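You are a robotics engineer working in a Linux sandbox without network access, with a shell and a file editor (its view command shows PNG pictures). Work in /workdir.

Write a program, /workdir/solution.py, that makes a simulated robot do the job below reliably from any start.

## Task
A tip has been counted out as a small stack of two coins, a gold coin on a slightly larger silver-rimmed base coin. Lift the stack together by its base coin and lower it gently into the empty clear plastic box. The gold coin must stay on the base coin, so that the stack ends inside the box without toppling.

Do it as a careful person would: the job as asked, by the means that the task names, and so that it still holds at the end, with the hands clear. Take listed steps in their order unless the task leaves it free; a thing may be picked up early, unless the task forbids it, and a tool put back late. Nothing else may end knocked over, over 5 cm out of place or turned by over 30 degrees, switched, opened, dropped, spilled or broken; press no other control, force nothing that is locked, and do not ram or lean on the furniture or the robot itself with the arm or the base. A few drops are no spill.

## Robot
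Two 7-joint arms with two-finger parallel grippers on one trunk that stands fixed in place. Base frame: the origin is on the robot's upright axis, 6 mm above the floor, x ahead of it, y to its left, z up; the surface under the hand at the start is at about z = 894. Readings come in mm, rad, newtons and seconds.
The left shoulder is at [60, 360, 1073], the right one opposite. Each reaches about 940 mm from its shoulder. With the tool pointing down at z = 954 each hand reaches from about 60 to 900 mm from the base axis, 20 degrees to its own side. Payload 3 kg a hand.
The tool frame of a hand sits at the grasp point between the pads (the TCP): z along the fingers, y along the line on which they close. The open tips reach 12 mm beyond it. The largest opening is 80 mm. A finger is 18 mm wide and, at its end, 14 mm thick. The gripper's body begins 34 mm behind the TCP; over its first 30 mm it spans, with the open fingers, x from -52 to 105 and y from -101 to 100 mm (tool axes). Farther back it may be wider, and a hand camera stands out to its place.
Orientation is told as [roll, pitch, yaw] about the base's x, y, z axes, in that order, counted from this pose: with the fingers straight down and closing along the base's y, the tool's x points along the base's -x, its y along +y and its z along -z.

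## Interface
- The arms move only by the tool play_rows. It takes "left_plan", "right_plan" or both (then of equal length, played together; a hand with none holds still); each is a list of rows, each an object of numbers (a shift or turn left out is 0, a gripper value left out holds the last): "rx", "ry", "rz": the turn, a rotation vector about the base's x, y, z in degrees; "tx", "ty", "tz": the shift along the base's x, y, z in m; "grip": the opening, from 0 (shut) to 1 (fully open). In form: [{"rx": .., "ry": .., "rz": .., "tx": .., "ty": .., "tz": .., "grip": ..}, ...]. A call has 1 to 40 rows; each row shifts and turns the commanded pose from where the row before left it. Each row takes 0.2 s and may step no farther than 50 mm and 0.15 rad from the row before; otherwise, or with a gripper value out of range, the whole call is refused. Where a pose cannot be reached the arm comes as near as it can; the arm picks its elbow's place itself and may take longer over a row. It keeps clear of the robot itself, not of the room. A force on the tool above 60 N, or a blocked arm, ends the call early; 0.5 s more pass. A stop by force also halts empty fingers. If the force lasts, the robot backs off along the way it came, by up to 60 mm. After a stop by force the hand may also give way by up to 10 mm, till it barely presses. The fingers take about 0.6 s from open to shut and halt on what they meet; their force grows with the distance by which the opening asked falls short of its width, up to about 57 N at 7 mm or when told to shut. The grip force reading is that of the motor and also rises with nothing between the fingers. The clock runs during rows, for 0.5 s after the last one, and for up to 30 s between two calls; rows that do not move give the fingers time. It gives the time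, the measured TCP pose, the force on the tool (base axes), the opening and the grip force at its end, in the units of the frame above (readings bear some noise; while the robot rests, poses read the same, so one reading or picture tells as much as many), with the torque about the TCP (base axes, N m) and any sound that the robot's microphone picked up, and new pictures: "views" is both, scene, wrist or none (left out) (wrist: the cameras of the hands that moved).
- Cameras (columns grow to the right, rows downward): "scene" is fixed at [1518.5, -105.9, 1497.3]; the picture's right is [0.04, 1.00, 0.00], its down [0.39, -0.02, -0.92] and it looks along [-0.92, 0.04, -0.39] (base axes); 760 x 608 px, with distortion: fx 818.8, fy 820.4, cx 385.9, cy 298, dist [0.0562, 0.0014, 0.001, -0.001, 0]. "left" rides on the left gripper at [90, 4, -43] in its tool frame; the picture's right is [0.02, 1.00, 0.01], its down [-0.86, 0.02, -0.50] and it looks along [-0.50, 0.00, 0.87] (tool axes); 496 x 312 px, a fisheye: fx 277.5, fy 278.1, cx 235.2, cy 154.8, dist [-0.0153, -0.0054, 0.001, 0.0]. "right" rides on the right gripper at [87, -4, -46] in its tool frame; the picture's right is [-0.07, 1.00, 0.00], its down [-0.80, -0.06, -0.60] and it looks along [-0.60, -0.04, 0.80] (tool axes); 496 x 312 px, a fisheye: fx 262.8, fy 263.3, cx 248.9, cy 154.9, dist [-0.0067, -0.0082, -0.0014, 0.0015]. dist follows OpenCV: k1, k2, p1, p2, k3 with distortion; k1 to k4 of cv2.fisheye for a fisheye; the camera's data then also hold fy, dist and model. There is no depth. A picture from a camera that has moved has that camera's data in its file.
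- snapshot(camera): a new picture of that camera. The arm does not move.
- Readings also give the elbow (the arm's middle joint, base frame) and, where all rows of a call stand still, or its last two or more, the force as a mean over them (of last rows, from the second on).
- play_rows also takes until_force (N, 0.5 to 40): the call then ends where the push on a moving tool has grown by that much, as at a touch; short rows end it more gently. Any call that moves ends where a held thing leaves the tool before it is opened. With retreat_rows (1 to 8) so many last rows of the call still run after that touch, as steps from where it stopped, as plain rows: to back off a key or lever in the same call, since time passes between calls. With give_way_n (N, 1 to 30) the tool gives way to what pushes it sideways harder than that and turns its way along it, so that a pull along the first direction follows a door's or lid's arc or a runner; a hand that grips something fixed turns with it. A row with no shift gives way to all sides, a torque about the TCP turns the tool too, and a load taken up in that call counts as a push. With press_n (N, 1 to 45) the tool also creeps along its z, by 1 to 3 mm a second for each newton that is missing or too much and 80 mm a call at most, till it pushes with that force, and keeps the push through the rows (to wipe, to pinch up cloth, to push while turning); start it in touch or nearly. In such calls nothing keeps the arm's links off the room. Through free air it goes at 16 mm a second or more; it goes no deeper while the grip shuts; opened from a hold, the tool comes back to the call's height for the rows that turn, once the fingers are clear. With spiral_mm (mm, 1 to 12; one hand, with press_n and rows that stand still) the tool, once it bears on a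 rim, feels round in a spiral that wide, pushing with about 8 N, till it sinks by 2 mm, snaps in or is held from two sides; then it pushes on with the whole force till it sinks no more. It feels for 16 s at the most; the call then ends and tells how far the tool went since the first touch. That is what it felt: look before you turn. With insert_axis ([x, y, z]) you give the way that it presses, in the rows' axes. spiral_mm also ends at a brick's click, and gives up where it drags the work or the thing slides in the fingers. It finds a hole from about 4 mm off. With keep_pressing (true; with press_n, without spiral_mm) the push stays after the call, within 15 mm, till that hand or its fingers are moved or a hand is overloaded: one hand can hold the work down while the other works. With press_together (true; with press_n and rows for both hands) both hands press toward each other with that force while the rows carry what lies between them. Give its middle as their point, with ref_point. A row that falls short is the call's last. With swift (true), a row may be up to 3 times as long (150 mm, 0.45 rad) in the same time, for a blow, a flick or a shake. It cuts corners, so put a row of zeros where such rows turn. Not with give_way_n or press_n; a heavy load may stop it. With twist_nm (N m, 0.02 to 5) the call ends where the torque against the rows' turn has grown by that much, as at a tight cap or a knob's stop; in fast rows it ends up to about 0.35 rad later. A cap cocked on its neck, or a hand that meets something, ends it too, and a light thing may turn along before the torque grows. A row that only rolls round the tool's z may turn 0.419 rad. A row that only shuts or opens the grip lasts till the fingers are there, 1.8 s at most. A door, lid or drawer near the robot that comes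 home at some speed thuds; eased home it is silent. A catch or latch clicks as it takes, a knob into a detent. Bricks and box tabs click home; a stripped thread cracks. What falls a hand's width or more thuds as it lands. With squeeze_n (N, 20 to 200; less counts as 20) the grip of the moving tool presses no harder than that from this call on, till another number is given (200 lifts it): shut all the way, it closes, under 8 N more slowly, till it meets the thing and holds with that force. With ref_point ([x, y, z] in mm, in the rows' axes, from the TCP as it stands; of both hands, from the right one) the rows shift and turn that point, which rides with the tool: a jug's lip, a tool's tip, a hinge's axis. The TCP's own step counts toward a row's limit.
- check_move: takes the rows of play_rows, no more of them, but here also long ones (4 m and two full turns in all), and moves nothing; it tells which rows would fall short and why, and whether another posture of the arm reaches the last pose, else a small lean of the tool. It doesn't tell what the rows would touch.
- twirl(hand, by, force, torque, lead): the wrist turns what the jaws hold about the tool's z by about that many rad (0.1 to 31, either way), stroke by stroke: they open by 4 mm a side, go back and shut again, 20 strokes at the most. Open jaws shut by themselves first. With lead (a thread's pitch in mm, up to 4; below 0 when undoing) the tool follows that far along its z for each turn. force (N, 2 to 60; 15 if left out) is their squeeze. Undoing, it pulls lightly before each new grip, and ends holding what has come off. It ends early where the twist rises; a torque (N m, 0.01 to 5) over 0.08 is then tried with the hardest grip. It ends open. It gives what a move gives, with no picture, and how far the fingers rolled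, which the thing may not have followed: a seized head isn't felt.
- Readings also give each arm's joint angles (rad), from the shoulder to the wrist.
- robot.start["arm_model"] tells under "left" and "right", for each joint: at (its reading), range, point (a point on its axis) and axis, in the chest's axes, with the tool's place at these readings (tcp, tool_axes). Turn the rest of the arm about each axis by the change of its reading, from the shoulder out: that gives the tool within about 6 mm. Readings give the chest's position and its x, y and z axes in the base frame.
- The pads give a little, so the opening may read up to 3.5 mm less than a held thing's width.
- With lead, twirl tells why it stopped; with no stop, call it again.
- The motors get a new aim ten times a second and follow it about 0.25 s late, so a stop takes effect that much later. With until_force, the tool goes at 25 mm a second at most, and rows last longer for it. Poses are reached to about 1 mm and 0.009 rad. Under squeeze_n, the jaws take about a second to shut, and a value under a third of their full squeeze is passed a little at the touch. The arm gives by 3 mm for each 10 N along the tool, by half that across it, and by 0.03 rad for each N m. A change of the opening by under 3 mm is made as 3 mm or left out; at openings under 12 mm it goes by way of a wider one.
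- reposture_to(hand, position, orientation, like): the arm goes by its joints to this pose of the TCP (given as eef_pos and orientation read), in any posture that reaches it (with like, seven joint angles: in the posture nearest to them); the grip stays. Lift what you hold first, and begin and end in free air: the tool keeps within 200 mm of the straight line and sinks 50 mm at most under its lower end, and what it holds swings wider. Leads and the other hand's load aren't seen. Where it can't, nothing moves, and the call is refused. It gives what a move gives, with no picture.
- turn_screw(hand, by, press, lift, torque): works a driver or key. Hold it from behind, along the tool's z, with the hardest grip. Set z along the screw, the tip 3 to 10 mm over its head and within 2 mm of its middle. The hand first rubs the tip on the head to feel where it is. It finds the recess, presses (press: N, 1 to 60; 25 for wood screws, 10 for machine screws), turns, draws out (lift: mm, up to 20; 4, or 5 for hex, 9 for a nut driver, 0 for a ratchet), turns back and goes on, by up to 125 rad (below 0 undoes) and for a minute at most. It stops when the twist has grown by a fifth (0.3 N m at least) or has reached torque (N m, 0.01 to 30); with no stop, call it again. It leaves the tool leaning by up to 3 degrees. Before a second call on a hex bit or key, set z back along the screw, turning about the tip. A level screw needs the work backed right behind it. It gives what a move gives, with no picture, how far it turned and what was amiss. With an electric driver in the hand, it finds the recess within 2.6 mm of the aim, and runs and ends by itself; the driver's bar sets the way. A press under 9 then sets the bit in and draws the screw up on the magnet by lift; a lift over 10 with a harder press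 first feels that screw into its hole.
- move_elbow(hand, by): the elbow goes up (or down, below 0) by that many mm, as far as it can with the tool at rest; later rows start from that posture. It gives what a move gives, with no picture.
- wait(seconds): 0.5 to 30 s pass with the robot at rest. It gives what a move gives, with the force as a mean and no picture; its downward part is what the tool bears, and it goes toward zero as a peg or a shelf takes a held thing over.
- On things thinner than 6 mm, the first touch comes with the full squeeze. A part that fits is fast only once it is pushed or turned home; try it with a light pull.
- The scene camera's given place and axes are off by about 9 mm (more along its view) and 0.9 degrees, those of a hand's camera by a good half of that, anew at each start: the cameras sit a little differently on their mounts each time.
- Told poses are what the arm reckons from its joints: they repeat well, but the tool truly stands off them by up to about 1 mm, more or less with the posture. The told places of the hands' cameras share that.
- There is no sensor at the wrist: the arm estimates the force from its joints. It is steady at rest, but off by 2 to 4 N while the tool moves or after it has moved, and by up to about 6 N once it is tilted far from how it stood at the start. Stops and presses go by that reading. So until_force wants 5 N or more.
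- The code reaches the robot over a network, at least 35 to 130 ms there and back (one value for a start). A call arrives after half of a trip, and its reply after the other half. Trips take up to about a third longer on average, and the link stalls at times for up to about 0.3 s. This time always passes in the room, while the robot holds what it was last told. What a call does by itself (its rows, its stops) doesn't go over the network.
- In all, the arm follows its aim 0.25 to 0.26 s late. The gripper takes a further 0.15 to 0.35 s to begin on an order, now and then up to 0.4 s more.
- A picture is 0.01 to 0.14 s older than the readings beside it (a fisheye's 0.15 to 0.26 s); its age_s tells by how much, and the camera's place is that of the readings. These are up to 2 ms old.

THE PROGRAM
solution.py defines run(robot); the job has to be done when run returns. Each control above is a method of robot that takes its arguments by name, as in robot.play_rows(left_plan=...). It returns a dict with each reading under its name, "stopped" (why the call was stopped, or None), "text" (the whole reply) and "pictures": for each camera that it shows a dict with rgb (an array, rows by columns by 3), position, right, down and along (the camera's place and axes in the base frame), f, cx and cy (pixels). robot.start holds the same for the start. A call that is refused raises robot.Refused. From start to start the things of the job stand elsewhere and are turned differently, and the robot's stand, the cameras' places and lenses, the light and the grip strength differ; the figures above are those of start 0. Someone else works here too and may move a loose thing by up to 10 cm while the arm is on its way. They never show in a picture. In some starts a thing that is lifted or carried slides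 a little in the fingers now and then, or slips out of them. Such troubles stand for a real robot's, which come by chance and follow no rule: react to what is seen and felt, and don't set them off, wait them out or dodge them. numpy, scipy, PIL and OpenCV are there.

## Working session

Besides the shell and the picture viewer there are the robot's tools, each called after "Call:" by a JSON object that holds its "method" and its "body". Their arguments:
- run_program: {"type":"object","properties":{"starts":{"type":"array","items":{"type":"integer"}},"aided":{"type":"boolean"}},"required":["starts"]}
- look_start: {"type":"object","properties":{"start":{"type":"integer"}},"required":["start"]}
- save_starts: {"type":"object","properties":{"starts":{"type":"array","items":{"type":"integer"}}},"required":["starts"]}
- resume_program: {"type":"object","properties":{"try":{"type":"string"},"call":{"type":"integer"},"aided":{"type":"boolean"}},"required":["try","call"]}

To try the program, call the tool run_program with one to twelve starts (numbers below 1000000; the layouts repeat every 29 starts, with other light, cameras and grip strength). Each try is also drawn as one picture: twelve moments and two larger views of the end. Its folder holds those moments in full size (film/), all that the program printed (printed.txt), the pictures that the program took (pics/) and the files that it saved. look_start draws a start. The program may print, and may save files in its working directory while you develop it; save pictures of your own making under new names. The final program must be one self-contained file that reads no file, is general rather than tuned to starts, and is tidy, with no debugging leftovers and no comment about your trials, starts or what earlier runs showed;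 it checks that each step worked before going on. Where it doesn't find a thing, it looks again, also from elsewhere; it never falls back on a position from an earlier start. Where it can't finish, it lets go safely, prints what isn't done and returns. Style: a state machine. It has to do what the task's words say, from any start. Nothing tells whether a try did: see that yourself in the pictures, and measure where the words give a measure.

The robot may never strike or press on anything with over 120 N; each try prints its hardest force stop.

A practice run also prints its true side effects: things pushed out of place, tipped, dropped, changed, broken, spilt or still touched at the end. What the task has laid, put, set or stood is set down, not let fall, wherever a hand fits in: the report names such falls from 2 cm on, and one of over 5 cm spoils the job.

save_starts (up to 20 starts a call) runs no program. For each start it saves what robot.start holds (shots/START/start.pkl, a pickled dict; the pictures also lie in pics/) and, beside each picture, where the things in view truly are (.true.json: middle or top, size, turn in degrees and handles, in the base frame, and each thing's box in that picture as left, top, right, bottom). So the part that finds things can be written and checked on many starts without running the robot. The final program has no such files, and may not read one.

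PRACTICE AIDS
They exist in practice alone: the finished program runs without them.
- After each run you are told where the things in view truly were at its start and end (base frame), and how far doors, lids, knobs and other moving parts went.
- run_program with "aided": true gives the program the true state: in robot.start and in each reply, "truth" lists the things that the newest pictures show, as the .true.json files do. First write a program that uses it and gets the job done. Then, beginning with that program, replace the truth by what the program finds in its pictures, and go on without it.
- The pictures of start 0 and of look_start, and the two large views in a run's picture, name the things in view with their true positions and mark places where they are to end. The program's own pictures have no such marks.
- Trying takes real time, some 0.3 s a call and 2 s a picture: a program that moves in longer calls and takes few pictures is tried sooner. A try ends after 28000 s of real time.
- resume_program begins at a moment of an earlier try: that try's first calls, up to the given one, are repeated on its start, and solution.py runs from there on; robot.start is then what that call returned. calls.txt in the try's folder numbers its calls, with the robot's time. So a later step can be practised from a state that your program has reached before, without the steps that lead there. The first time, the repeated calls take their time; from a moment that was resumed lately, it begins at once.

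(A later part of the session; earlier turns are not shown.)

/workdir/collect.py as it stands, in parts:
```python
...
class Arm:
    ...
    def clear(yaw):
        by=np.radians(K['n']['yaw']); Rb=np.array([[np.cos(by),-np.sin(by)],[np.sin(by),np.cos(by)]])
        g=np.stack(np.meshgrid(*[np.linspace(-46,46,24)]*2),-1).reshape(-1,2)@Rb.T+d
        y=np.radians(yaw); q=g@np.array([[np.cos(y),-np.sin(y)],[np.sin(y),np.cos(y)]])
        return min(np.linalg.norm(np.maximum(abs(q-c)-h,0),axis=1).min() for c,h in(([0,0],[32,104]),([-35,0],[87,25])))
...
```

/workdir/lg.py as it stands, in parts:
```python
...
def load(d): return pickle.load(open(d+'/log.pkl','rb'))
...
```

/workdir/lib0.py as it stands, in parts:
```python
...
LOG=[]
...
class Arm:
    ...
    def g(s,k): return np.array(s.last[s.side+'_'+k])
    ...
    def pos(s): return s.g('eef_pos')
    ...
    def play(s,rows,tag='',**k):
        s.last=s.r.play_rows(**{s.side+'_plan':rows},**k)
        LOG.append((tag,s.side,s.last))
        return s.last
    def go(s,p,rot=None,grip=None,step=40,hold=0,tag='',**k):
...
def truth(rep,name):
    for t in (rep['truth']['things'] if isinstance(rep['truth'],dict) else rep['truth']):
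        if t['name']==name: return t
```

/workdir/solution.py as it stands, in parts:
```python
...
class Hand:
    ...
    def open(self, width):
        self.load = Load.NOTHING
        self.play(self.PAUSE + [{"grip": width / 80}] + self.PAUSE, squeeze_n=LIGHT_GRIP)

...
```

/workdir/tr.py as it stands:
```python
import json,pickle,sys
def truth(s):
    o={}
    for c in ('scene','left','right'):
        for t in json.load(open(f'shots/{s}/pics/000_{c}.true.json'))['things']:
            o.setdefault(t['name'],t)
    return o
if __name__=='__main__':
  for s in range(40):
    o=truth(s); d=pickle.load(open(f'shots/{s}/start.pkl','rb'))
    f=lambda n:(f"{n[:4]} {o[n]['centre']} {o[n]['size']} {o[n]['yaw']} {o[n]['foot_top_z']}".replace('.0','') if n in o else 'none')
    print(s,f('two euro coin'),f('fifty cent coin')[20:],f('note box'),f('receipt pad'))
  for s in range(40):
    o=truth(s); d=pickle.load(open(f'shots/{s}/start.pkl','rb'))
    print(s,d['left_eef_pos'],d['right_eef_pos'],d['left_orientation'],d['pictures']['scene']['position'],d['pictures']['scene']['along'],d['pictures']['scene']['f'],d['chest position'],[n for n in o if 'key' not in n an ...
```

```bash
cd /workdir && diff <(sed -n '/^def run/,$p' runs/007_start0/solution.py) <(sed -n '/^def run/,$p' runs/008_start14/solution.py); sed -n '/^def run/,$p' runs/006_start14/solution.py | sed -n '10,23p;39,60p' | cut -c1-160; python - <<'E'
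import pickle,glob,numpy as np
for f in sorted(glob.glob('/workdir/runs/008*/drops.pkl')):
    L=pickle.load(open(f,'rb'))
    print([(i,l[1][1],round(float(np.hypot(*l[2])))) for i,l in enumerate(L) if l[1][0]>23.5 and l[0]==(38,0,'y')])
for f in sorted(glob.glob('/workdir/runs/006*/drops.pkl')):
    L=pickle.load(open(f,'rb'))
    print([(l[1][1],round(float(np.hypot(*l[2])))) for i,l in enumerate(L) if l[1][0]>23.5 and l[0][2]==51][:40])
E
```

```text
29c29
<         P=np.array(K['r']['centre'][:2])
---
>         P=np.array(K['r']['centre'][:2])+[-50,-130]
31c31
<         upd(a.go([*P,T+18+h],Rot.from_euler(ax+'z',[tilt,20],degrees=True),step=15,hold=1))
---
>         upd(a.go([*P,T+12+h],Rot.from_euler(ax+'z',[tilt,20],degrees=True),step=15,hold=1))
    C=lambda:np.array(K['t']['centre'][:2]); G=lambda:np.array(K['f']['centre'][:2])
    T=K['n']['foot_top_z'][0]
    a=Arm(robot,'left'); o=Arm(robot,'right')
    o.go([380,-480,1250]); a.last=o.last
    P=C()+[-110,0]
    def pick(p,yaw,sq,h=20):
        a.go([*p,T+h+8],yaw,grip=50,hold=1)
        a.go([*p,T+h-3],yaw,hold=1)
        a.go([*p,T+5],yaw,step=1,until_force=5)
        a.play([{'grip':0}]+[{'tx':0}]*2,squeeze_n=sq)
    pick(C(),0,20,26)
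    out=[]
    conds=[(20,30,51),(20,80,51),(45,30,51),(20,30,41),(20,28,51),(20,30,105)]
    sq=20
            q=C()+a.pos[:2]-G()
            a.go([*q,T+20],step=10,hold=1); a.go([*q,T+8],step=1,until_force=5)
            upd(a.play([{'grip':.5}]+[{'tx':0}]*2,views='wrist'))
        elif abs(d[0])>1:
            pick((C()+G())/2,wrap(ang),20)
            upd(a.play([{'grip':.5}]+[{'tx':0}]*2,views='wrist'))
        a.go([*a.pos[:2],T+30])
        pick(C(),0,sq)
[(0, 0, 2), (1, 0, 1), (5, 1, 1), (6, 0, 1), (7, 0, 21), (11, 180, 0), (12, 180, 2), (13, 180, 22), (17, 0, 1), (18, 0, 28), (19, 1, 11)]
[(0, 0, 12), (1, 0, 0), (5, 179, 0), (6, 179, 15), (7, 180, 0)]
[(0, 0, 0), (1, 1, 13), (5, 0, 0), (6, 0, 0), (7, 1, 1), (11, 0, 14), (12, 0, 0), (13, 1, 0), (17, 0, 4), (18, 0, 3), (19, 0, 6), (23, 180, 0), (24, 180, 0), (25, 180, 11), (29, 180, 5), (30, 180, 10), (31, 180, 1), (35, 179, 4), (36, 180, 0), (37, 180, 0), (41, 180, 1), (42, 180, 1), (43, 179, 0), (47, 180, 0)]
[(0, 1), (1, 5), (0, 13), (0, 4), (0, 2), (0, 4), (1, 25), (0, 26), (5, 25), (0, 26), (1, 25), (1, 26), (1, 25), (1, 28), (0, 29), (1, 28), (0, 29), (0, 30), (0, 29), (0, 1), (0, 3), (0, 2), (0, 1), (1, 20), (0, 1), (0, 3), (0, 2), (0, 15), (0, 2), (0, 4), (0, 3), (0, 11), (0, 16), (0, 1), (0, 2), (0, 1), (0, 1), (0, 4), (0, 4), (0, 14)]
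[(1, 111), (0, 1), (0, 3), (0, 8), (0, 8), (0, 3), (0, 0), (0, 2), (0, 1), (0, 0), (0, 1), (1, 11), (0, 15), (0, 4), (0, 4), (0, 20), (6, 9), (180, 4), (180, 28), (0, 4), (0, 9), (0, 20), (0, 1), (0, 1), (0, 7), (180, 8), (180, 9), (180, 11), (180, 8), (169, 5), (180, 33), (0, 10), (0, 3), (0, 5), (0, 6), (0, 7), (0, 11), (0, 8), (1, 9), (0, 14)]
```

```bash
cd /workdir && cat > expbase.py <<'E'
class X:
    def __init__(s,robot,side='left'):
        s.K={}; s.upd(robot.start); s.T=s.K['n']['foot_top_z'][0]
        s.a=Arm(robot,side); o=Arm(robot,'right' if side=='left' else 'left')
        o.go([380,-480 if side=='left' else 480,1250]); s.a.last=o.last
        s.upd(s.a.go([*s.C,s.T+150],-40,hold=1,views='wrist'))
    def upd(s,r):
        s.seen=set()
        for n in('two euro coin','fifty cent coin','note box','receipt pad'):
            t=truth(r,n) if r.get('truth') else None
            if t: s.K[n[0]]=t; s.seen.add(n[0])
        LOG.clear(); return r
    C=property(lambda s:np.array(s.K['t']['centre'][:2],float))
    G=property(lambda s:np.array(s.K['f' if 'f' in s.K else 't']['centre'][:2],float))
    def pick(s,p,yaw,op=36,sq=20,views='none'):
        a=s.a; z=min(s.K['t']['foot_top_z'][0],s.K['f']['foot_top_z'][0])+12
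        a.go([*p,z+12],yaw,grip=op,hold=1)
        a.go([*p,z+3],yaw,hold=1)
        for _ in range(3):
            a.go([*p,z-5],yaw,step=1,until_force=5)
            if a.pos[2]<z+1.2: break
        return s.upd(a.play([{'grip':0},{'tx':0}],squeeze_n=sq,views=views))
    def letgo(s,views='wrist'):
        s.upd(s.a.play([{'grip':.45},{'tx':0},{'tz':.012},{'tx':0}],views=views))
    def lookup(s):
        s.a.go([*s.a.pos[:2],s.T+150],grip=40)
        s.upd(s.a.go([*s.a.pos[:2],s.T+150],0,hold=1,views='wrist'))
    def restore(s,P,far=70):
        a=s.a; wrap=lambda y:(y+110)%180-110
        for _ in range(5):
            d=s.G-s.C; n=np.linalg.norm(d); ang=np.degrees(np.arctan2(d[1],d[0]))
            if max(np.linalg.norm(s.G-P),np.linalg.norm(s.C-P))>far: return False
            if s.K['f']['centre'][2]<s.K['t']['centre'][2]-1 and n<20: return False
            if n>11:
                s.pick(s.G+d/n*4,wrap(ang))
                s.upd(a.go([*a.pos[:2],s.T+32],step=10,hold=1,views='wrist'))
                q=s.C+a.pos[:2]-s.G
                a.go([*q,s.T+25],step=10,hold=1); a.go([*q,s.T+8],step=1.5,until_force=5); s.letgo()
            elif n>3:
                s.pick((s.C+s.G)/2,wrap(ang+90),36+n); s.letgo()
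            else: return True
        return False
E
cat > exp_hold.py <<'E'
def run(robot):
    x=X(robot); a=x.a; T=x.T; P=x.C; out=[]
    for i in range(24):
        sq=(200,35)[(i+int(P[0]))%2]
        if not x.restore(P): break
        if i: x.pick(x.C,-70); x.letgo('none')
        x.pick(x.C,0,sq=sq)
        w=float(a.g('grip_width')); f=float(a.g('grip_force')); t0=a.last['t']
        a.go([*a.pos[:2],T+80],step=25)
        for k in range(8):
            if a.g('grip_width')<w-.7: break
            a.go([P[0]+(-1)**k*30*(k<7),P[1],T+80],-15*(k%2==0),step=20)
        w2=float(a.g('grip_width'))
        out.append((sq,w,f,a.last['t']-t0,w2)); pickle.dump(out,open('hold.pkl','wb'))
        if w2<w-.7:
            if w2>21: a.go([*a.pos[:2],T+110]); x.upd(a.go([*a.pos[:2],T+110],hold=1,views='wrist')); q=x.C
            else: x.lookup(); continue
        else: q=P
        if np.linalg.norm(q-P)>70: break
        a.go([*q,T+26],0,step=15,hold=1); a.go([*q,T+8],0,step=1.5,until_force=5); x.letgo()
E
cat lib0.py expbase.py exp_hold.py > solution.py
```

```text
(no output)
```

Call:
{"method": "run_program", "body": {"starts": [14,25,17,0,2,1], "aided": true}}

```text
start 14: the program ran to its end; ended at 788 s after 503 calls; force stops 0; side effects: none; picture: runs/015_start14/film.png
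truly, at the start (base frame, mm): two euro coin middle [692.0, 72.0, 913.0], turned -93.0 degrees; note box middle [653.0, -225.0, 950.0], turned 142.0 degrees; fifty cent coin middle [692.0, 72.0, 916.0], turned -93.0 degrees; receipt pad middle [692.0, 72.0, 909.0], turned -93.0 degrees; player card middle [789.0, -80.0, 954.0], turned -93.0 degrees; player card middle [825.0, -82.0, 954.0], turned -93.0 degrees; ok key middle [853.0, 38.0, 940.0], slid to -0.0 (shut 0.0, open 2.0); pay out key middle [855.0, 90.0, 940.0], slid to -0.0 (shut 0.0, open 2.0)
truly, at the end (base frame, mm): two euro coin middle [692.0, 72.0, 913.0], turned -97.0 degrees; note box middle [653.0, -225.0, 950.0], turned 142.0 degrees; fifty cent coin middle [692.0, 72.0, 916.0], turned -98.0 degrees; receipt pad middle [662.0, 61.0, 909.0], turned -90.0 degrees; ok key middle [853.0, 38.0, 940.0], slid to -0.0 (shut 0.0, open 2.0); pay out key middle [855.0, 90.0, 940.0], slid to -0.0 (shut 0.0, open 2.0); player card middle [789.0, -80.0, 954.0], turned -93.0 degrees; plus ten key middle [890.0, 36.0, 940.0], slid to -0.0 (shut 0.0, open 2.0); plus five key middle [893.0, 88.0, 940.0], slid to -0.0 (shut 0.0, open 2.0); player card middle [825.0, -82.0, 954.0], turned -93.0 degrees; card rack middle [859.0, -83.0, 919.0], turned -93.0 degrees; player card middle [861.0, -83.0, 954.0], turned -93.0 degrees; card terminal middle [922.0, 61.0, 934.0], turned -93.0 degrees; player card middle [897.0, -85.0, 954.0], turned -93.0 degrees; zero key middle [813.0, -182.0, 926.0], slid to -0.0 (shut 0.0, open 2.0); player card middle [933.0, -87.0, 954.0], turned -93.0 degrees
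truly, parts that move: ok key slides from 0 (shut) to 2 (open) mm: -0 at the start, -0 to -0 on the way, -0 at the end; pay out key slides from 0 (shut) to 2 (open) mm: -0 at the start, -0 to -0 on the way, -0 at the end; plus five key slides from 0 (shut) to 2 (open) mm: -0 at the start, -0 to -0 on the way, -0 at the end; plus ten key slides from 0 (shut) to 2 (open) mm: -0 at the start, -0 to -0 on the way, -0 at the end; zero key slides from 0 (shut) to 2 (open) mm: -0 at the start, -0 to -0 on the way, -0 at the end

start 25: the program ran to its end; ended at 737 s after 479 calls; force stops 0; side effects: none; picture: runs/015_start25/film.png
truly, at the start (base frame, mm): two euro coin middle [668.0, 30.0, 905.0], turned -97.0 degrees; note box middle [672.0, -259.0, 942.0], turned 6.0 degrees; plus key middle [762.0, -315.0, 918.0], slid to -0.0 (shut 0.0, open 2.0); equals key middle [765.0, -287.0, 918.0], slid to -0.0 (shut 0.0, open 2.0); ten euro banknote middle [786.0, -385.0, 903.0], its own corners [[720.0, -413.0, 903.0], [846.0, -424.0, 903.0], [852.0, -357.0, 903.0], [726.0, -346.0, 903.0]], 100% lying open; minus key middle [788.0, -318.0, 918.0], slid to -0.0 (shut 0.0, open 2.0); fifty cent coin middle [668.0, 30.0, 908.0], turned -97.0 degrees; comma key middle [769.0, -259.0, 918.0], slid to -0.0 (shut 0.0, open 2.0); receipt pad middle [668.0, 30.0, 901.0], turned -97.0 degrees; three key middle [791.0, -290.0, 918.0], slid to -0.0 (shut 0.0, open 2.0); times key middle [814.0, -321.0, 918.0], slid to -0.0 (shut 0.0, open 2.0); zero key middle [772.0, -231.0, 918.0], slid to -0.0 (shut 0.0, open 2.0); two key middle [794.0, -262.0, 918.0], slid to -0.0 (shut 0.0, open 2.0); six key middle [817.0, -293.0, 918.0], slid to -0.0 (shut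 0.0, open 2.0); one key middle [798.0, -234.0, 918.0], slid to -0.0 (shut 0.0, open 2.0); clear key middle [840.0, -324.0, 918.0], slid to -0.0 (shut 0.0, open 2.0)
truly, at the end (base frame, mm): two euro coin middle [668.0, 29.0, 905.0], turned -169.0 degrees; note box middle [672.0, -259.0, 942.0], turned 6.0 degrees; fifty cent coin middle [669.0, 29.0, 908.0], turned -105.0 degrees; receipt pad middle [677.0, 17.0, 901.0], turned -94.0 degrees; ok key middle [826.0, -14.0, 932.0], slid to -0.0 (shut 0.0, open 2.0); pay out key middle [832.0, 38.0, 932.0], slid to -0.0 (shut 0.0, open 2.0); plus ten key middle [864.0, -18.0, 932.0], slid to -0.0 (shut 0.0, open 2.0); plus five key middle [870.0, 33.0, 932.0], slid to -0.0 (shut 0.0, open 2.0); player card middle [830.0, -118.0, 946.0], turned -97.0 degrees; card terminal middle [897.0, 4.0, 926.0], turned -97.0 degrees; player card middle [866.0, -122.0, 946.0], turned -97.0 degrees; card rack middle [900.0, -126.0, 911.0], turned -97.0 degrees; zero key middle [772.0, -231.0, 918.0], slid to -0.0 (shut 0.0, open 2.0); player card middle [902.0, -126.0, 946.0], turned -97.0 degrees; one key middle [798.0, -234.0, 918.0], slid to -0.0 (shut 0.0, open 2.0); comma key middle [769.0, -259.0, 918.0], slid to -0.0 (shut 0.0, open 2.0)
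truly, parts that move: plus key slides from 0 (shut) to 2 (open) mm: -0 at the start, -0 to -0 on the way, -0 at the end; equals key slides from 0 (shut) to 2 (open) mm: -0 at the start, -0 to -0 on the way, -0 at the end; minus key slides from 0 (shut) to 2 (open) mm: -0 at the start, -0 to -0 on the way, -0 at the end; comma key slides from 0 (shut) to 2 (open) mm: -0 at the start, -0 to -0 on the way, -0 at the end; three key slides from 0 (shut) to 2 (open) mm: -0 at the start, -0 to -0 on the way, -0 at the end; times key slides from 0 (shut) to 2 (open) mm: -0 at the start, -0 to -0 on the way, -0 at the end; zero key slides from 0 (shut) to 2 (open) mm: -0 at the start, -0 to -0 on the way, -0 at the end; two key slides from 0 (shut) to 2 (open) mm: -0 at the start, -0 to -0 on the way, -0 at the end

start 17: the program crashed; ended at 699 s after 456 calls; force stops 0; side effects: none; picture: runs/015_start17/film.png
truly, at the start (base frame, mm): two euro coin middle [658.0, 150.0, 904.0], turned -85.0 degrees; note box middle [565.0, -155.0, 940.0], turned -83.0 degrees; fifty cent coin middle [658.0, 150.0, 906.0], turned -85.0 degrees; receipt pad middle [658.0, 150.0, 899.0], turned -85.0 degrees; plus key middle [796.0, -170.0, 916.0], slid to -0.0 (shut 0.0, open 2.0)
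truly, at the end (base frame, mm): two euro coin middle [656.0, 152.0, 904.0], turned -131.0 degrees; note box middle [565.0, -155.0, 940.0], turned -83.0 degrees; fifty cent coin middle [684.0, 150.0, 904.0], turned -91.0 degrees; receipt pad middle [649.0, 159.0, 899.0], turned -89.0 degrees; ok key middle [822.0, 138.0, 930.0], slid to -0.0 (shut 0.0, open 2.0); pay out key middle [817.0, 190.0, 930.0], slid to -0.0 (shut 0.0, open 2.0); player card middle [767.0, 18.0, 944.0], turned -90.0 degrees; player card middle [803.0, 18.0, 944.0], turned -90.0 degrees; plus ten key middle [860.0, 141.0, 930.0], slid to -0.0 (shut 0.0, open 2.0); plus five key middle [855.0, 193.0, 930.0], slid to -0.0 (shut 0.0, open 2.0); player card middle [839.0, 18.0, 944.0], turned -90.0 degrees; card rack middle [837.0, 18.0, 909.0], turned -90.0 degrees; card terminal middle [887.0, 169.0, 924.0], turned -85.0 degrees; player card middle [875.0, 18.0, 944.0], turned -90.0 degrees; zero key middle [791.0, -86.0, 916.0], slid to -0.0 (shut 0.0, open 2.0); player card middle [911.0, 18.0, 944.0], turned -90.0 degrees
truly, parts that move: plus key slides from 0 (shut) to 2 (open) mm: -0 at the start, -0 to -0 on the way, -0 at the end; pay out key slides from 0 (shut) to 2 (open) mm: -0 at the start, -0 to -0 on the way, -0 at the end; ok key slides from 0 (shut) to 2 (open) mm: -0 at the start, -0 to -0 on the way, -0 at the end; plus five key slides from 0 (shut) to 2 (open) mm: -0 at the start, -0 to -0 on the way, -0 at the end; plus ten key slides from 0 (shut) to 2 (open) mm: -0 at the start, -0 to -0 on the way, -0 at the end; zero key slides from 0 (shut) to 2 (open) mm: -0 at the start, -0 to -0 on the way, -0 at the end; one key slides from 0 (shut) to 2 (open) mm: -0 at the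 start, -0 to -0 on the way, -0 at the end
Traceback (most recent call last):
  File "solution.py", line 91, in run
    a.go([*q,T+26],0,step=15,hold=1); a.go([*q,T+8],0,step=1.5,until_force=5); x.letgo()
                                      ~~~~^^^^^^^^^^^^^^^^^^^^^^^^^^^^^^^^^^^
  File "solution.py", line 26, in go
    return s.play([dict(row) for _ in range(n)]+[{'tx':0.}]*hold,tag=tag+' ->'+str(np.round(p,1)),**k)
           ~~~~~~^^^^^^^^^^^^^^^^^^^^^^^^^^^^^^^^^^^^^^^^^^^^^^^^^^^^^^^^^^^^^^^^^^^^^^^^^^^^^^^^^^^^^
  File "solution.py", line 14, in play
    s.last=s.r.play_rows(**{s.side+'_plan':rows},**k)
           ~~~~~~~~~~~~~^^^^^^^^^^^^^^^^^^^^^^^^^^^^^
Refused: the rows must be a list of 1 to 40 entries

start 0: the program crashed; ended at 588 s after 370 calls; force stops 0; side effects: none; picture: runs/015_start0/film.png
truly, at the start (base frame, mm): two euro coin middle [656.0, 89.0, 901.0], turned -93.0 degrees; note box middle [584.0, -182.0, 938.0], turned -24.0 degrees; fifty cent coin middle [656.0, 89.0, 903.0], turned -93.0 degrees; receipt pad middle [656.0, 89.0, 897.0], turned -93.0 degrees; pay out key middle [820.0, 107.0, 927.0], slid to -0.0 (shut 0.0, open 2.0); plus key middle [782.0, -230.0, 913.0], slid to -0.0 (shut 0.0, open 2.0); ok key middle [817.0, 55.0, 927.0], slid to -0.0 (shut 0.0, open 2.0); equals key middle [784.0, -202.0, 913.0], slid to -0.0 (shut 0.0, open 2.0); ten euro banknote middle [799.0, -318.0, 899.0], its own corners [[735.0, -350.0, 898.0], [862.0, -353.0, 898.0], [864.0, -286.0, 898.0], [737.0, -283.0, 898.0]], 100% lying open; comma key middle [786.0, -174.0, 913.0], slid to -0.0 (shut 0.0, open 2.0); minus key middle [808.0, -232.0, 913.0], slid to -0.0 (shut 0.0, open 2.0); plus five key middle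 [857.0, 104.0, 927.0], slid to -0.0 (shut 0.0, open 2.0); three key middle [810.0, -204.0, 913.0], slid to -0.0 (shut 0.0, open 2.0); zero key middle [788.0, -147.0, 913.0], slid to -0.0 (shut 0.0, open 2.0); plus ten key middle [855.0, 53.0, 927.0], slid to -0.0 (shut 0.0, open 2.0); player card middle [793.0, -60.0, 942.0], turned -93.0 degrees
truly, at the end (base frame, mm): two euro coin middle [688.0, 88.0, 901.0], turned -116.0 degrees; note box middle [584.0, -182.0, 938.0], turned -24.0 degrees; fifty cent coin middle [687.0, 89.0, 903.0], turned -114.0 degrees; receipt pad middle [671.0, 106.0, 897.0], turned -94.0 degrees; pay out key middle [820.0, 107.0, 927.0], slid to -0.0 (shut 0.0, open 2.0); ok key middle [817.0, 55.0, 927.0], slid to -0.0 (shut 0.0, open 2.0); plus five key middle [857.0, 104.0, 927.0], slid to -0.0 (shut 0.0, open 2.0); plus ten key middle [855.0, 53.0, 927.0], slid to -0.0 (shut 0.0, open 2.0); player card middle [793.0, -60.0, 942.0], turned -93.0 degrees; player card middle [829.0, -62.0, 942.0], turned -93.0 degrees; card terminal middle [886.0, 77.0, 922.0], turned -93.0 degrees; player card middle [865.0, -64.0, 942.0], turned -93.0 degrees; card rack middle [863.0, -64.0, 907.0], turned -93.0 degrees; zero key middle [788.0, -147.0, 913.0], slid to -0.0 (shut 0.0, open 2.0); player card middle [901.0, -66.0, 942.0], turned -93.0 degrees; one key middle [814.0, -148.0, 913.0], slid to -0.0 (shut 0.0, open 2.0)
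truly, parts that move: pay out key slides from 0 (shut) to 2 (open) mm: -0 at the start, -0 to -0 on the way, -0 at the end; plus key slides from 0 (shut) to 2 (open) mm: -0 at the start, -0 to -0 on the way, -0 at the end; ok key slides from 0 (shut) to 2 (open) mm: -0 at the start, -0 to -0 on the way, -0 at the end; equals key slides from 0 (shut) to 2 (open) mm: -0 at the start, -0 to -0 on the way, -0 at the end; comma key slides from 0 (shut) to 2 (open) mm: -0 at the start, -0 to -0 on the way, -0 at the end; minus key slides from 0 (shut) to 2 (open) mm: -0 at the start, -0 to -0 on the way, -0 at the end; plus five key slides from 0 (shut) to 2 (open) mm: -0 at the start, -0 to -0 on the way, -0 at the end; three key slides from 0 (shut) to 2 (open) mm: -0 at the start, -0 to -0 on the way, -0 at the end
Traceback (most recent call last):
  File "solution.py", line 91, in run
    a.go([*q,T+26],0,step=15,hold=1); a.go([*q,T+8],0,step=1.5,until_force=5); x.letgo()
                                      ~~~~^^^^^^^^^^^^^^^^^^^^^^^^^^^^^^^^^^^
  File "solution.py", line 26, in go
    return s.play([dict(row) for _ in range(n)]+[{'tx':0.}]*hold,tag=tag+' ->'+str(np.round(p,1)),**k)
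           ~~~~~~^^^^^^^^^^^^^^^^^^^^^^^^^^^^^^^^^^^^^^^^^^^^^^^^^^^^^^^^^^^^^^^^^^^^^^^^^^^^^^^^^^^^^
  File "solution.py", line 14, in play
    s.last=s.r.play_rows(**{s.side+'_plan':rows},**k)
           ~~~~~~~~~~~~~^^^^^^^^^^^^^^^^^^^^^^^^^^^^^
Refused: the rows must be a list of 1 to 40 entries

start 2: the program ran to its end; ended at 822 s after 505 calls; force stops 0; side effects: none; picture: runs/015_start2/film.png
truly, at the start (base frame, mm): two euro coin middle [678.0, 116.0, 915.0], turned -83.0 degrees; note box middle [589.0, -98.0, 951.0], turned 57.0 degrees; plus key middle [850.0, -197.0, 927.0], slid to -0.0 (shut 0.0, open 2.0); equals key middle [847.0, -169.0, 927.0], slid to -0.0 (shut 0.0, open 2.0); comma key middle [844.0, -141.0, 927.0], slid to -0.0 (shut 0.0, open 2.0); zero key middle [840.0, -114.0, 927.0], slid to -0.0 (shut 0.0, open 2.0); fifty cent coin middle [678.0, 116.0, 917.0], turned -83.0 degrees; minus key middle [876.0, -194.0, 927.0], slid to -0.0 (shut 0.0, open 2.0); three key middle [873.0, -166.0, 927.0], slid to -0.0 (shut 0.0, open 2.0); receipt pad middle [678.0, 116.0, 910.0], turned -83.0 degrees; two key middle [869.0, -138.0, 927.0], slid to -0.0 (shut 0.0, open 2.0); one key middle [866.0, -111.0, 927.0], slid to -0.0 (shut 0.0, open 2.0); times key middle [902.0, -191.0, 927.0], slid to -0.0 (shut 0.0, open 2.0); six key middle [899.0, -163.0, 927.0], slid to -0.0 (shut 0.0, open 2.0); ten euro banknote middle [890.0, -260.0, 912.0], its own corners [[833.0, -302.0, 912.0], [958.0, -283.0, 912.0], [948.0, -217.0, 912.0], [823.0, -236.0, 912.0]], 100% lying open; five key middle [895.0, -135.0, 927.0], slid to -0.0 (shut 0.0, open 2.0)
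truly, at the end (base frame, mm): two euro coin middle [678.0, 116.0, 915.0], turned -163.0 degrees; note box middle [589.0, -98.0, 951.0], turned 57.0 degrees; fifty cent coin middle [678.0, 116.0, 917.0], turned -94.0 degrees; receipt pad middle [700.0, 135.0, 910.0], turned -83.0 degrees; ok key middle [842.0, 110.0, 941.0], slid to -0.0 (shut 0.0, open 2.0); pay out key middle [836.0, 162.0, 941.0], slid to -0.0 (shut 0.0, open 2.0); plus ten key middle [880.0, 115.0, 941.0], slid to -0.0 (shut 0.0, open 2.0); plus five key middle [873.0, 166.0, 941.0], slid to -0.0 (shut 0.0, open 2.0); player card middle [878.0, -8.0, 955.0], turned -84.0 degrees; card terminal middle [906.0, 144.0, 935.0], turned -83.0 degrees; player card middle [914.0, -4.0, 955.0], turned -84.0 degrees; zero key middle [840.0, -114.0, 927.0], slid to -0.0 (shut 0.0, open 2.0); card rack middle [948.0, -1.0, 920.0], turned -84.0 degrees; one key middle [866.0, -111.0, 927.0], slid to -0.0 (shut 0.0, open 2.0); comma key middle [844.0, -141.0, 927.0], slid to -0.0 (shut 0.0, open 2.0); four key middle [892.0, -107.0, 927.0], slid to -0.0 (shut 0.0, open 2.0)
truly, parts that move: plus key slides from 0 (shut) to 2 (open) mm: -0 at the start, -0 to -0 on the way, -0 at the end; equals key slides from 0 (shut) to 2 (open) mm: -0 at the start, -0 to -0 on the way, -0 at the end; comma key slides from 0 (shut) to 2 (open) mm: -0 at the start, -0 to -0 on the way, -0 at the end; zero key slides from 0 (shut) to 2 (open) mm: -0 at the start, -0 to -0 on the way, -0 at the end; minus key slides from 0 (shut) to 2 (open) mm: -0 at the start, -0 to -0 on the way, -0 at the end; three key slides from 0 (shut) to 2 (open) mm: -0 at the start, -0 to -0 on the way, -0 at the end; two key slides from 0 (shut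) to 2 (open) mm: -0 at the start, -0 to -0 on the way, -0 at the end; one key slides from 0 (shut) to 2 (open) mm: -0 at the start, -0 to -0 on the way, -0 at the end

start 1: the program ran to its end; ended at 773 s after 480 calls; force stops 0; side effects: none; picture: runs/015_start1/film.png
truly, at the start (base frame, mm): two euro coin middle [650.0, 129.0, 908.0], turned -83.0 degrees; note box middle [645.0, -56.0, 945.0], turned 114.0 degrees; plus key middle [798.0, -170.0, 920.0], slid to -0.0 (shut 0.0, open 2.0); equals key middle [799.0, -142.0, 920.0], slid to -0.0 (shut 0.0, open 2.0); minus key middle [824.0, -170.0, 920.0], slid to -0.0 (shut 0.0, open 2.0); fifty cent coin middle [650.0, 129.0, 910.0], turned -83.0 degrees; comma key middle [799.0, -114.0, 920.0], slid to -0.0 (shut 0.0, open 2.0); three key middle [825.0, -142.0, 920.0], slid to -0.0 (shut 0.0, open 2.0); receipt pad middle [650.0, 129.0, 904.0], turned -83.0 degrees
truly, at the end (base frame, mm): two euro coin middle [650.0, 130.0, 908.0], turned -121.0 degrees; note box middle [645.0, -56.0, 945.0], turned 114.0 degrees; fifty cent coin middle [650.0, 130.0, 910.0], turned -148.0 degrees; receipt pad middle [657.0, 170.0, 904.0], turned -85.0 degrees; pay out key middle [808.0, 173.0, 934.0], slid to -0.0 (shut 0.0, open 2.0); ok key middle [814.0, 121.0, 934.0], slid to -0.0 (shut 0.0, open 2.0); player card middle [784.0, 0.0, 949.0], turned -83.0 degrees; plus five key middle [846.0, 177.0, 934.0], slid to -0.0 (shut 0.0, open 2.0); plus ten key middle [852.0, 125.0, 934.0], slid to -0.0 (shut 0.0, open 2.0); player card middle [820.0, 4.0, 949.0], turned -83.0 degrees; card rack middle [854.0, 8.0, 914.0], turned -83.0 degrees; player card middle [856.0, 9.0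, 949.0], turned -83.0 degrees; card terminal middle [879.0, 155.0, 929.0], turned -83.0 degrees; zero key middle [799.0, -86.0, 920.0], slid to -0.0 (shut 0.0, open 2.0); player card middle [892.0, 13.0, 949.0], turned -83.0 degrees; one key middle [825.0, -86.0, 920.0], slid to -0.0 (shut 0.0, open 2.0)
truly, parts that move: plus key slides from 0 (shut) to 2 (open) mm: -0 at the start, -0 to -0 on the way, -0 at the end; equals key slides from 0 (shut) to 2 (open) mm: -0 at the start, -0 to -0 on the way, -0 at the end; minus key slides from 0 (shut) to 2 (open) mm: -0 at the start, -0 to -0 on the way, -0 at the end; comma key slides from 0 (shut) to 2 (open) mm: -0 at the start, -0 to -0 on the way, -0 at the end; three key slides from 0 (shut) to 2 (open) mm: -0 at the start, -0 to -0 on the way, -0 at the end; pay out key slides from 0 (shut) to 2 (open) mm: -0 at the start, -0 to -0 on the way, -0 at the end; ok key slides from 0 (shut) to 2 (open) mm: -0 at the start, -0 to -0 on the way, -0 at the end; plus five key slides from 0 (shut) to 2 (open) mm: -0 at the start, -0 to -0 on the way, -0 at the end
```

```bash
cd /workdir; cat > holds.py <<'E'
import pickle,sys
for d in sys.argv[1:]:
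    L=pickle.load(open(d+'/hold.pkl','rb'))
    print(d,len(L))
    for sq in sorted({l[0] for l in L}):
        M=[(i,l) for i,l in enumerate(L) if l[0]==sq]
        print('  ',sq,'w %.1f-%.1f f %.0f'%(min(l[1] for _,l in M),max(l[1] for _,l in M),M[0][1][2]),'held %.0f'%sum(l[3] for _,l in M),[(i,round(l[3]),l[4]) for i,l in M if l[4]<l[1]-.7])
E
python holds.py runs/015*
```

```text
runs/015_start0 18
   35 w 24.0-24.2 f 33 held 86 [(5, 4, 22.8), (17, 5, 22.8)]
   200 w 23.5-24.0 f 57 held 91 [(6, 2, 22.3)]
runs/015_start1 24
   35 w 24.1-24.1 f 34 held 100 [(1, 12, 22.6), (3, 9, 22.6), (5, 11, 22.6), (7, 2, 22.6), (13, 1, 22.6), (17, 2, 22.6), (21, 8, 22.6)]
   200 w 23.5-24.1 f 44 held 112 [(6, 3, 22.6), (10, 1, 22.6), (14, 5, 22.6)]
runs/015_start14 24
   35 w 23.7-24.2 f 32 held 135 []
   200 w 23.0-23.7 f 64 held 134 []
runs/015_start17 20
   35 w 24.2-24.4 f 20 held 76 [(1, 5, 22.8), (7, 8, 22.9), (11, 5, 22.8), (13, 3, 22.9), (17, 4, 22.8), (19, 8, 22.9)]
   200 w 24.2-24.4 f 20 held 62 [(0, 4, 23.0), (4, 1, 0.0), (6, 4, 0.0), (8, 8, 22.8), (12, 8, 22.7), (14, 4, 0.0), (16, 1, 23.6)]
runs/015_start2 24
   35 w 23.9-24.2 f 31 held 107 [(1, 2, 22.6), (3, 10, 22.6), (9, 5, 22.6), (11, 8, 22.6), (15, 6, 22.6), (19, 8, 22.9), (21, 10, 22.9)]
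   200 w 22.9-23.9 f 53 held 129 [(16, 9, 22.3), (22, 5, 0.0)]
runs/015_start25 24
   35 w 24.2-24.4 f 24 held 114 [(9, 5, 22.9), (11, 11, 22.6), (13, 4, 22.9), (19, 6, 22.9)]
   200 w 24.2-24.2 f 23 held 91 [(0, 9, 22.9), (2, 4, 0.0), (10, 6, 22.6), (12, 6, 22.9), (14, 2, 22.9), (16, 2, 22.9), (20, 6, 22.9)]
```

```bash
cd /workdir && python - <<'E'
import json
from tr import truth
print(truth(17)['receipt pad']); print(truth(17)['two euro coin'])
E
cat > exp_deep.py <<'E'
def run(robot):
    x=X(robot); a=x.a; T=x.T; out=[]
    for i in range(16):
        P=np.array(x.K['r']['centre'][:2],float)
        if not x.restore(P,100): break
        if x.K['t']['centre'][2]<T+4: break
        th=np.radians(x.K['r'].get('turn',x.K['r'].get('yaw'))+90)
        R=np.array([[np.cos(th),-np.sin(th)],[np.sin(th),np.cos(th)]])
        P=np.array(x.K['r']['centre'][:2],float)
        corner=P+R@[-74,52.5]; u=R@np.array([1,-1])/2**.5; yaw=np.degrees(th)-45
        if i: x.pick(x.C,yaw+80); x.letgo('wrist')
        x.pick(x.C,yaw,sq=200)
        z=a.pos[2]
        a.go([*a.pos[:2],z+2.5],yaw); x.upd(a.go([*(corner+5.5*u),z+2.5],yaw,step=15,hold=1,views='wrist'))
        P=np.array(x.K['r']['centre'][:2],float); corner=P+R@[-74,52.5]
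        q=corner+5.5*u+a.pos[:2]-x.C
        a.go([*q,z+.5],yaw,hold=1)
        a.play([{'grip':.45},{'tx':0}])
        a.go([*(q-4*u),z+.5],yaw); a.go([*(q-4*u),z-5],yaw,step=2,hold=1,until_force=8)
        x.upd(a.play([{'grip':0},{'tx':0}],squeeze_n=200,views='wrist'))
        w=float(a.g('grip_width')); f=float(a.g('grip_force')); t0=a.last['t']
        o=[(round(x.K['t']['centre'][2]-a.pos[2],1),x.K['t']['tilt'])]
        a.go([*a.pos[:2],T+80],step=25)
        for k in range(8):
            if a.g('grip_width')<w-.7: break
            x.upd(a.go([P[0]+(-1)**k*30*(k<7),P[1],T+80],yaw+15*(k%2==0),step=20,views='wrist' if k%2 else 'none'))
            if k%2: o.append((round(x.K['t']['centre'][2]-a.pos[2],1),x.K['t']['tilt']))
        w2=float(a.g('grip_width'))
        out.append((200,w,f,a.last['t']-t0,w2,o)); pickle.dump(out,open('hold.pkl','wb'))
        if w2<w-.7:
            if w2>21: a.go([*a.pos[:2],T+110]); x.upd(a.go([*a.pos[:2],T+110],hold=1,views='wrist')); q=x.C
            else: x.lookup(); continue
        else: q=P
        if np.linalg.norm(q-P)>70: break
        a.go([*q,T+26],0,step=15,hold=1)
        if a.pos[2]>T+30: x.lookup(); continue
        a.go([*q,T+8],0,step=1.5,until_force=5); x.letgo()
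E
cat lib0.py expbase.py exp_deep.py > solution.py
```

```text
{'name': 'receipt pad', 'centre': [658.0, 150.0, 899.0], 'size': [105.0, 148.0, 6.0], 'yaw': -85.0, 'tilt': 0, 'foot_top_z': [896.0, 902.0], 'box': [459, 388, 558, 422]}
{'name': 'two euro coin', 'centre': [658.0, 150.0, 904.0], 'size': [26.0, 26.0, 2.0], 'yaw': -85.0, 'tilt': 0, 'foot_top_z': [902.0, 905.0], 'box': [501, 401, 517, 406]}
```

Call:
{"method": "run_program", "body": {"starts": [25,17,1], "aided": true}}

```text
start 25: the program ran to its end; ended at 669 s after 450 calls; force stops 0; side effects: none; picture: runs/016_start25/film.png
truly, at the start (base frame, mm): two euro coin middle [668.0, 30.0, 905.0], turned -97.0 degrees; note box middle [672.0, -259.0, 942.0], turned 6.0 degrees; plus key middle [762.0, -315.0, 918.0], slid to -0.0 (shut 0.0, open 2.0); equals key middle [765.0, -287.0, 918.0], slid to -0.0 (shut 0.0, open 2.0); ten euro banknote middle [786.0, -385.0, 903.0], its own corners [[720.0, -413.0, 903.0], [846.0, -424.0, 903.0], [852.0, -357.0, 903.0], [726.0, -346.0, 903.0]], 100% lying open; minus key middle [788.0, -318.0, 918.0], slid to -0.0 (shut 0.0, open 2.0); fifty cent coin middle [668.0, 30.0, 908.0], turned -97.0 degrees; comma key middle [769.0, -259.0, 918.0], slid to -0.0 (shut 0.0, open 2.0); receipt pad middle [668.0, 30.0, 901.0], turned -97.0 degrees; three key middle [791.0, -290.0, 918.0], slid to -0.0 (shut 0.0, open 2.0); times key middle [814.0, -321.0, 918.0], slid to -0.0 (shut 0.0, open 2.0); zero key middle [772.0, -231.0, 918.0], slid to -0.0 (shut 0.0, open 2.0); two key middle [794.0, -262.0, 918.0], slid to -0.0 (shut 0.0, open 2.0); six key middle [817.0, -293.0, 918.0], slid to -0.0 (shut 0.0, open 2.0); one key middle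 [798.0, -234.0, 918.0], slid to -0.0 (shut 0.0, open 2.0); clear key middle [840.0, -324.0, 918.0], slid to -0.0 (shut 0.0, open 2.0)
truly, at the end (base frame, mm): two euro coin middle [670.0, 29.0, 905.0], turned -79.0 degrees; note box middle [672.0, -259.0, 942.0], turned 6.0 degrees; fifty cent coin middle [669.0, 29.0, 908.0], turned 8.0 degrees; receipt pad middle [665.0, 30.0, 901.0], turned -96.0 degrees; ok key middle [826.0, -14.0, 932.0], slid to -0.0 (shut 0.0, open 2.0); pay out key middle [832.0, 38.0, 932.0], slid to -0.0 (shut 0.0, open 2.0); plus ten key middle [864.0, -18.0, 932.0], slid to -0.0 (shut 0.0, open 2.0); plus five key middle [870.0, 33.0, 932.0], slid to -0.0 (shut 0.0, open 2.0); player card middle [830.0, -118.0, 946.0], turned -97.0 degrees; card terminal middle [897.0, 4.0, 926.0], turned -97.0 degrees; player card middle [866.0, -122.0, 946.0], turned -97.0 degrees; zero key middle [772.0, -231.0, 918.0], slid to -0.0 (shut 0.0, open 2.0); card rack middle [900.0, -126.0, 911.0], turned -97.0 degrees; player card middle [902.0, -126.0, 946.0], turned -97.0 degrees; one key middle [798.0, -234.0, 918.0], slid to -0.0 (shut 0.0, open 2.0); comma key middle [769.0, -259.0, 918.0], slid to -0.0 (shut 0.0, open 2.0)
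truly, parts that move: plus key slides from 0 (shut) to 2 (open) mm: -0 at the start, -0 to -0 on the way, -0 at the end; equals key slides from 0 (shut) to 2 (open) mm: -0 at the start, -0 to -0 on the way, -0 at the end; minus key slides from 0 (shut) to 2 (open) mm: -0 at the start, -0 to -0 on the way, -0 at the end; comma key slides from 0 (shut) to 2 (open) mm: -0 at the start, -0 to -0 on the way, -0 at the end; three key slides from 0 (shut) to 2 (open) mm: -0 at the start, -0 to -0 on the way, -0 at the end; times key slides from 0 (shut) to 2 (open) mm: -0 at the start, -0 to -0 on the way, -0 at the end; zero key slides from 0 (shut) to 2 (open) mm: -0 at the start, -0 to -0 on the way, -0 at the end; two key slides from 0 (shut) to 2 (open) mm: -0 at the start, -0 to -0 on the way, -0 at the end

start 17: the program ran to its end; ended at 351 s after 238 calls; force stops 0; side effects: none; picture: runs/016_start17/film.png
truly, at the start (base frame, mm): two euro coin middle [658.0, 150.0, 904.0], turned -85.0 degrees; note box middle [565.0, -155.0, 940.0], turned -83.0 degrees; fifty cent coin middle [658.0, 150.0, 906.0], turned -85.0 degrees; receipt pad middle [658.0, 150.0, 899.0], turned -85.0 degrees; plus key middle [796.0, -170.0, 916.0], slid to -0.0 (shut 0.0, open 2.0)
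truly, at the end (base frame, mm): two euro coin middle [612.0, 182.0, 904.0], turned -144.0 degrees; note box middle [565.0, -155.0, 940.0], turned -83.0 degrees; fifty cent coin middle [587.0, 203.0, 898.0], turned -142.0 degrees; receipt pad middle [670.0, 142.0, 899.0], turned -87.0 degrees; pay out key middle [817.0, 190.0, 930.0], slid to -0.0 (shut 0.0, open 2.0); ok key middle [822.0, 138.0, 930.0], slid to -0.0 (shut 0.0, open 2.0); player card middle [767.0, 18.0, 944.0], turned -90.0 degrees; plus five key middle [855.0, 193.0, 930.0], slid to -0.0 (shut 0.0, open 2.0); player card middle [803.0, 18.0, 944.0], turned -90.0 degrees; plus ten key middle [860.0, 141.0, 930.0], slid to -0.0 (shut 0.0, open 2.0); player card middle [839.0, 18.0, 944.0], turned -90.0 degrees; card rack middle [837.0, 18.0, 909.0], turned -90.0 degrees; card terminal middle [887.0, 169.0, 924.0], turned -85.0 degrees; player card middle [875.0, 18.0, 944.0], turned -90.0 degrees; zero key middle [791.0, -86.0, 916.0], slid to -0.0 (shut 0.0, open 2.0); one key middle [817.0, -84.0, 916.0], slid to -0.0 (shut 0.0, open 2.0)
truly, parts that move: plus key slides from 0 (shut) to 2 (open) mm: -0 at the start, -0 to -0 on the way, -0 at the end; pay out key slides from 0 (shut) to 2 (open) mm: -0 at the start, -0 to -0 on the way, -0 at the end; ok key slides from 0 (shut) to 2 (open) mm: -0 at the start, -0 to -0 on the way, -0 at the end; plus five key slides from 0 (shut) to 2 (open) mm: -0 at the start, -0 to -0 on the way, -0 at the end; plus ten key slides from 0 (shut) to 2 (open) mm: -0 at the start, -0 to -0 on the way, -0 at the end; zero key slides from 0 (shut) to 2 (open) mm: -0 at the start, -0 to -0 on the way, -0 at the end; one key slides from 0 (shut) to 2 (open) mm: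 -0 at the start, -0 to -0 on the way, -0 at the end

start 1: the program ran to its end; ended at 318 s after 201 calls; force stops 0; side effects: note box was pushed out of place; picture: runs/016_start1/film.png
truly, at the start (base frame, mm): two euro coin middle [650.0, 129.0, 908.0], turned -83.0 degrees; note box middle [645.0, -56.0, 945.0], turned 114.0 degrees; plus key middle [798.0, -170.0, 920.0], slid to -0.0 (shut 0.0, open 2.0); equals key middle [799.0, -142.0, 920.0], slid to -0.0 (shut 0.0, open 2.0); minus key middle [824.0, -170.0, 920.0], slid to -0.0 (shut 0.0, open 2.0); fifty cent coin middle [650.0, 129.0, 910.0], turned -83.0 degrees; comma key middle [799.0, -114.0, 920.0], slid to -0.0 (shut 0.0, open 2.0); three key middle [825.0, -142.0, 920.0], slid to -0.0 (shut 0.0, open 2.0); receipt pad middle [650.0, 129.0, 904.0], turned -83.0 degrees
truly, at the end (base frame, mm): two euro coin middle [554.0, 166.0, 902.0], turned -47.0 degrees; note box middle [493.0, 65.0, 945.0], turned 65.0 degrees; receipt pad middle [636.0, 126.0, 904.0], turned -104.0 degrees; fifty cent coin middle [530.0, 173.0, 902.0], turned 114.0 degrees; ok key middle [814.0, 121.0, 934.0], slid to -0.0 (shut 0.0, open 2.0); pay out key middle [808.0, 173.0, 934.0], slid to -0.0 (shut 0.0, open 2.0); player card middle [784.0, 0.0, 949.0], turned -83.0 degrees; plus ten key middle [852.0, 125.0, 934.0], slid to -0.0 (shut 0.0, open 2.0); plus five key middle [846.0, 177.0, 934.0], slid to -0.0 (shut 0.0, open 2.0); player card middle [820.0, 4.0, 949.0], turned -83.0 degrees; card rack middle [854.0, 8.0, 914.0], turned -83.0 degrees; player card middle [856.0, 9.0, 949.0], turned -83.0 degrees; card terminal middle [879.0, 155.0, 929.0], turned -83.0 degrees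; zero key middle [799.0, -86.0, 920.0], slid to -0.0 (shut 0.0, open 2.0); player card middle [892.0, 13.0, 949.0], turned -83.0 degrees; one key middle [825.0, -86.0, 920.0], slid to -0.0 (shut 0.0, open 2.0)
truly, parts that move: plus key slides from 0 (shut) to 2 (open) mm: -0 at the start, -0 to -0 on the way, -0 at the end; equals key slides from 0 (shut) to 2 (open) mm: -0 at the start, -0 to -0 on the way, -0 at the end; minus key slides from 0 (shut) to 2 (open) mm: -0 at the start, -0 to -0 on the way, -0 at the end; comma key slides from 0 (shut) to 2 (open) mm: -0 at the start, -0 to -0 on the way, -0 at the end; three key slides from 0 (shut) to 2 (open) mm: -0 at the start, -0 to -0 on the way, -0 at the end; pay out key slides from 0 (shut) to 2 (open) mm: -0 at the start, -0 to -0 on the way, -0 at the end; ok key slides from 0 (shut) to 2 (open) mm: -0 at the start, -0 to -0 on the way, -0 at the end; plus five key slides from 0 (shut) to 2 (open) mm: -0 at the start, -0 to -0 on the way, -0 at the end
```

```bash
cd /workdir && python holds.py runs/016*; python - <<'E'
import pickle,glob
for f in sorted(glob.glob('/workdir/runs/016*/hold.pkl')):
    print(f)
    for l in pickle.load(open(f,'rb')): print(l[1],l[4],' '.join('%.1f/%d'%o for o in l[5]))
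E
```

```text
runs/016_start1 6
   200 w 0.0-24.4 f 44 held 72 []
runs/016_start17 8
   200 w 22.8-24.7 f 20 held 84 [(7, 1, 0.0)]
runs/016_start25 16
   200 w 24.2-24.7 f 23 held 188 [(1, 9, 22.9)]
/workdir/runs/016_start1/hold.pkl
24.4 24.1 -6.3/0 -7.2/0 -8.4/0 -8.8/1 -8.5/0
23.5 23.5 -5.6/0 -6.0/0 -5.8/0 -6.0/1 -5.2/0
24.4 24.1 -6.4/0 -9.3/0 -11.7/0 -11.7/0 -11.6/1
24.4 24.1 -6.4/0 -5.7/2 -6.0/2 -5.8/2 -6.2/2
24.1 23.8 -6.4/1 -6.7/1 -6.0/1 -6.4/1 -5.8/1
0.0 0.0 -17.3/0 -77.9/0 -78.1/0 -79.0/0 -79.2/0
/workdir/runs/016_start17/hold.pkl
24.4 24.4 -7.2/1 -7.4/1 -7.6/1 -7.2/1 -8.0/1
24.6 24.3 -6.5/0 -7.8/0 -7.8/0 -7.7/1 -7.7/0
24.6 24.3 -6.4/0 -6.8/0 -8.4/0 -8.1/0 -8.3/0
24.5 24.3 -7.2/0 -8.0/1 -9.8/1 -10.7/1 -10.8/1
24.6 24.3 -6.3/0 -7.9/0 -8.7/0 -8.6/1 -10.3/0
24.7 24.3 -6.5/0 -6.7/0 -6.7/0 -7.4/0 -8.2/0
24.5 24.3 -7.3/1 -10.2/1 -10.7/1 -10.6/1 -10.3/1
22.8 0.0 -6.0/0
/workdir/runs/016_start25/hold.pkl
24.7 24.7 -5.8/0 -6.8/0 -6.7/0 -6.0/1 -6.5/0
24.7 22.9 -5.8/0 -11.6/1 -11.9/1 -72.4/0
24.2 24.2 -4.9/0 -5.4/0 -5.3/0 -4.9/0 -5.1/0
24.4 24.2 -5.8/0 -6.6/0 -6.7/1 -9.3/2 -9.2/1
24.2 24.2 -5.2/0 -5.2/1 -5.3/0 -5.2/0 -5.9/1
24.7 24.7 -6.0/0 -6.2/0 -6.1/0 -6.7/0 -6.2/0
24.7 24.2 -6.1/0 -6.8/0 -6.8/0 -9.9/0 -9.7/0
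24.7 24.7 -6.3/0 -6.6/0 -7.0/0 -6.8/0 -6.4/0
24.2 24.2 -4.8/0 -5.5/0 -5.4/0 -5.5/0 -5.7/1
24.7 24.7 -6.2/0 -6.5/0 -6.9/1 -6.7/0 -7.1/0
24.7 24.2 -6.1/0 -6.8/0 -7.0/0 -6.0/0 -9.2/0
24.4 24.7 -5.3/0 -5.8/0 -6.3/0 -6.0/0 -5.7/0
24.7 24.7 -5.3/0 -5.7/0 -6.1/0 -6.2/0 -5.4/0
24.7 24.2 -6.2/0 -6.5/0 -7.1/0 -6.5/0 -10.2/0
24.2 24.2 -5.1/0 -5.6/1 -5.6/0 -5.2/1 -5.3/0
24.2 24.2 -5.2/0 -5.0/0 -5.1/0 -5.1/0 -5.1/0
```

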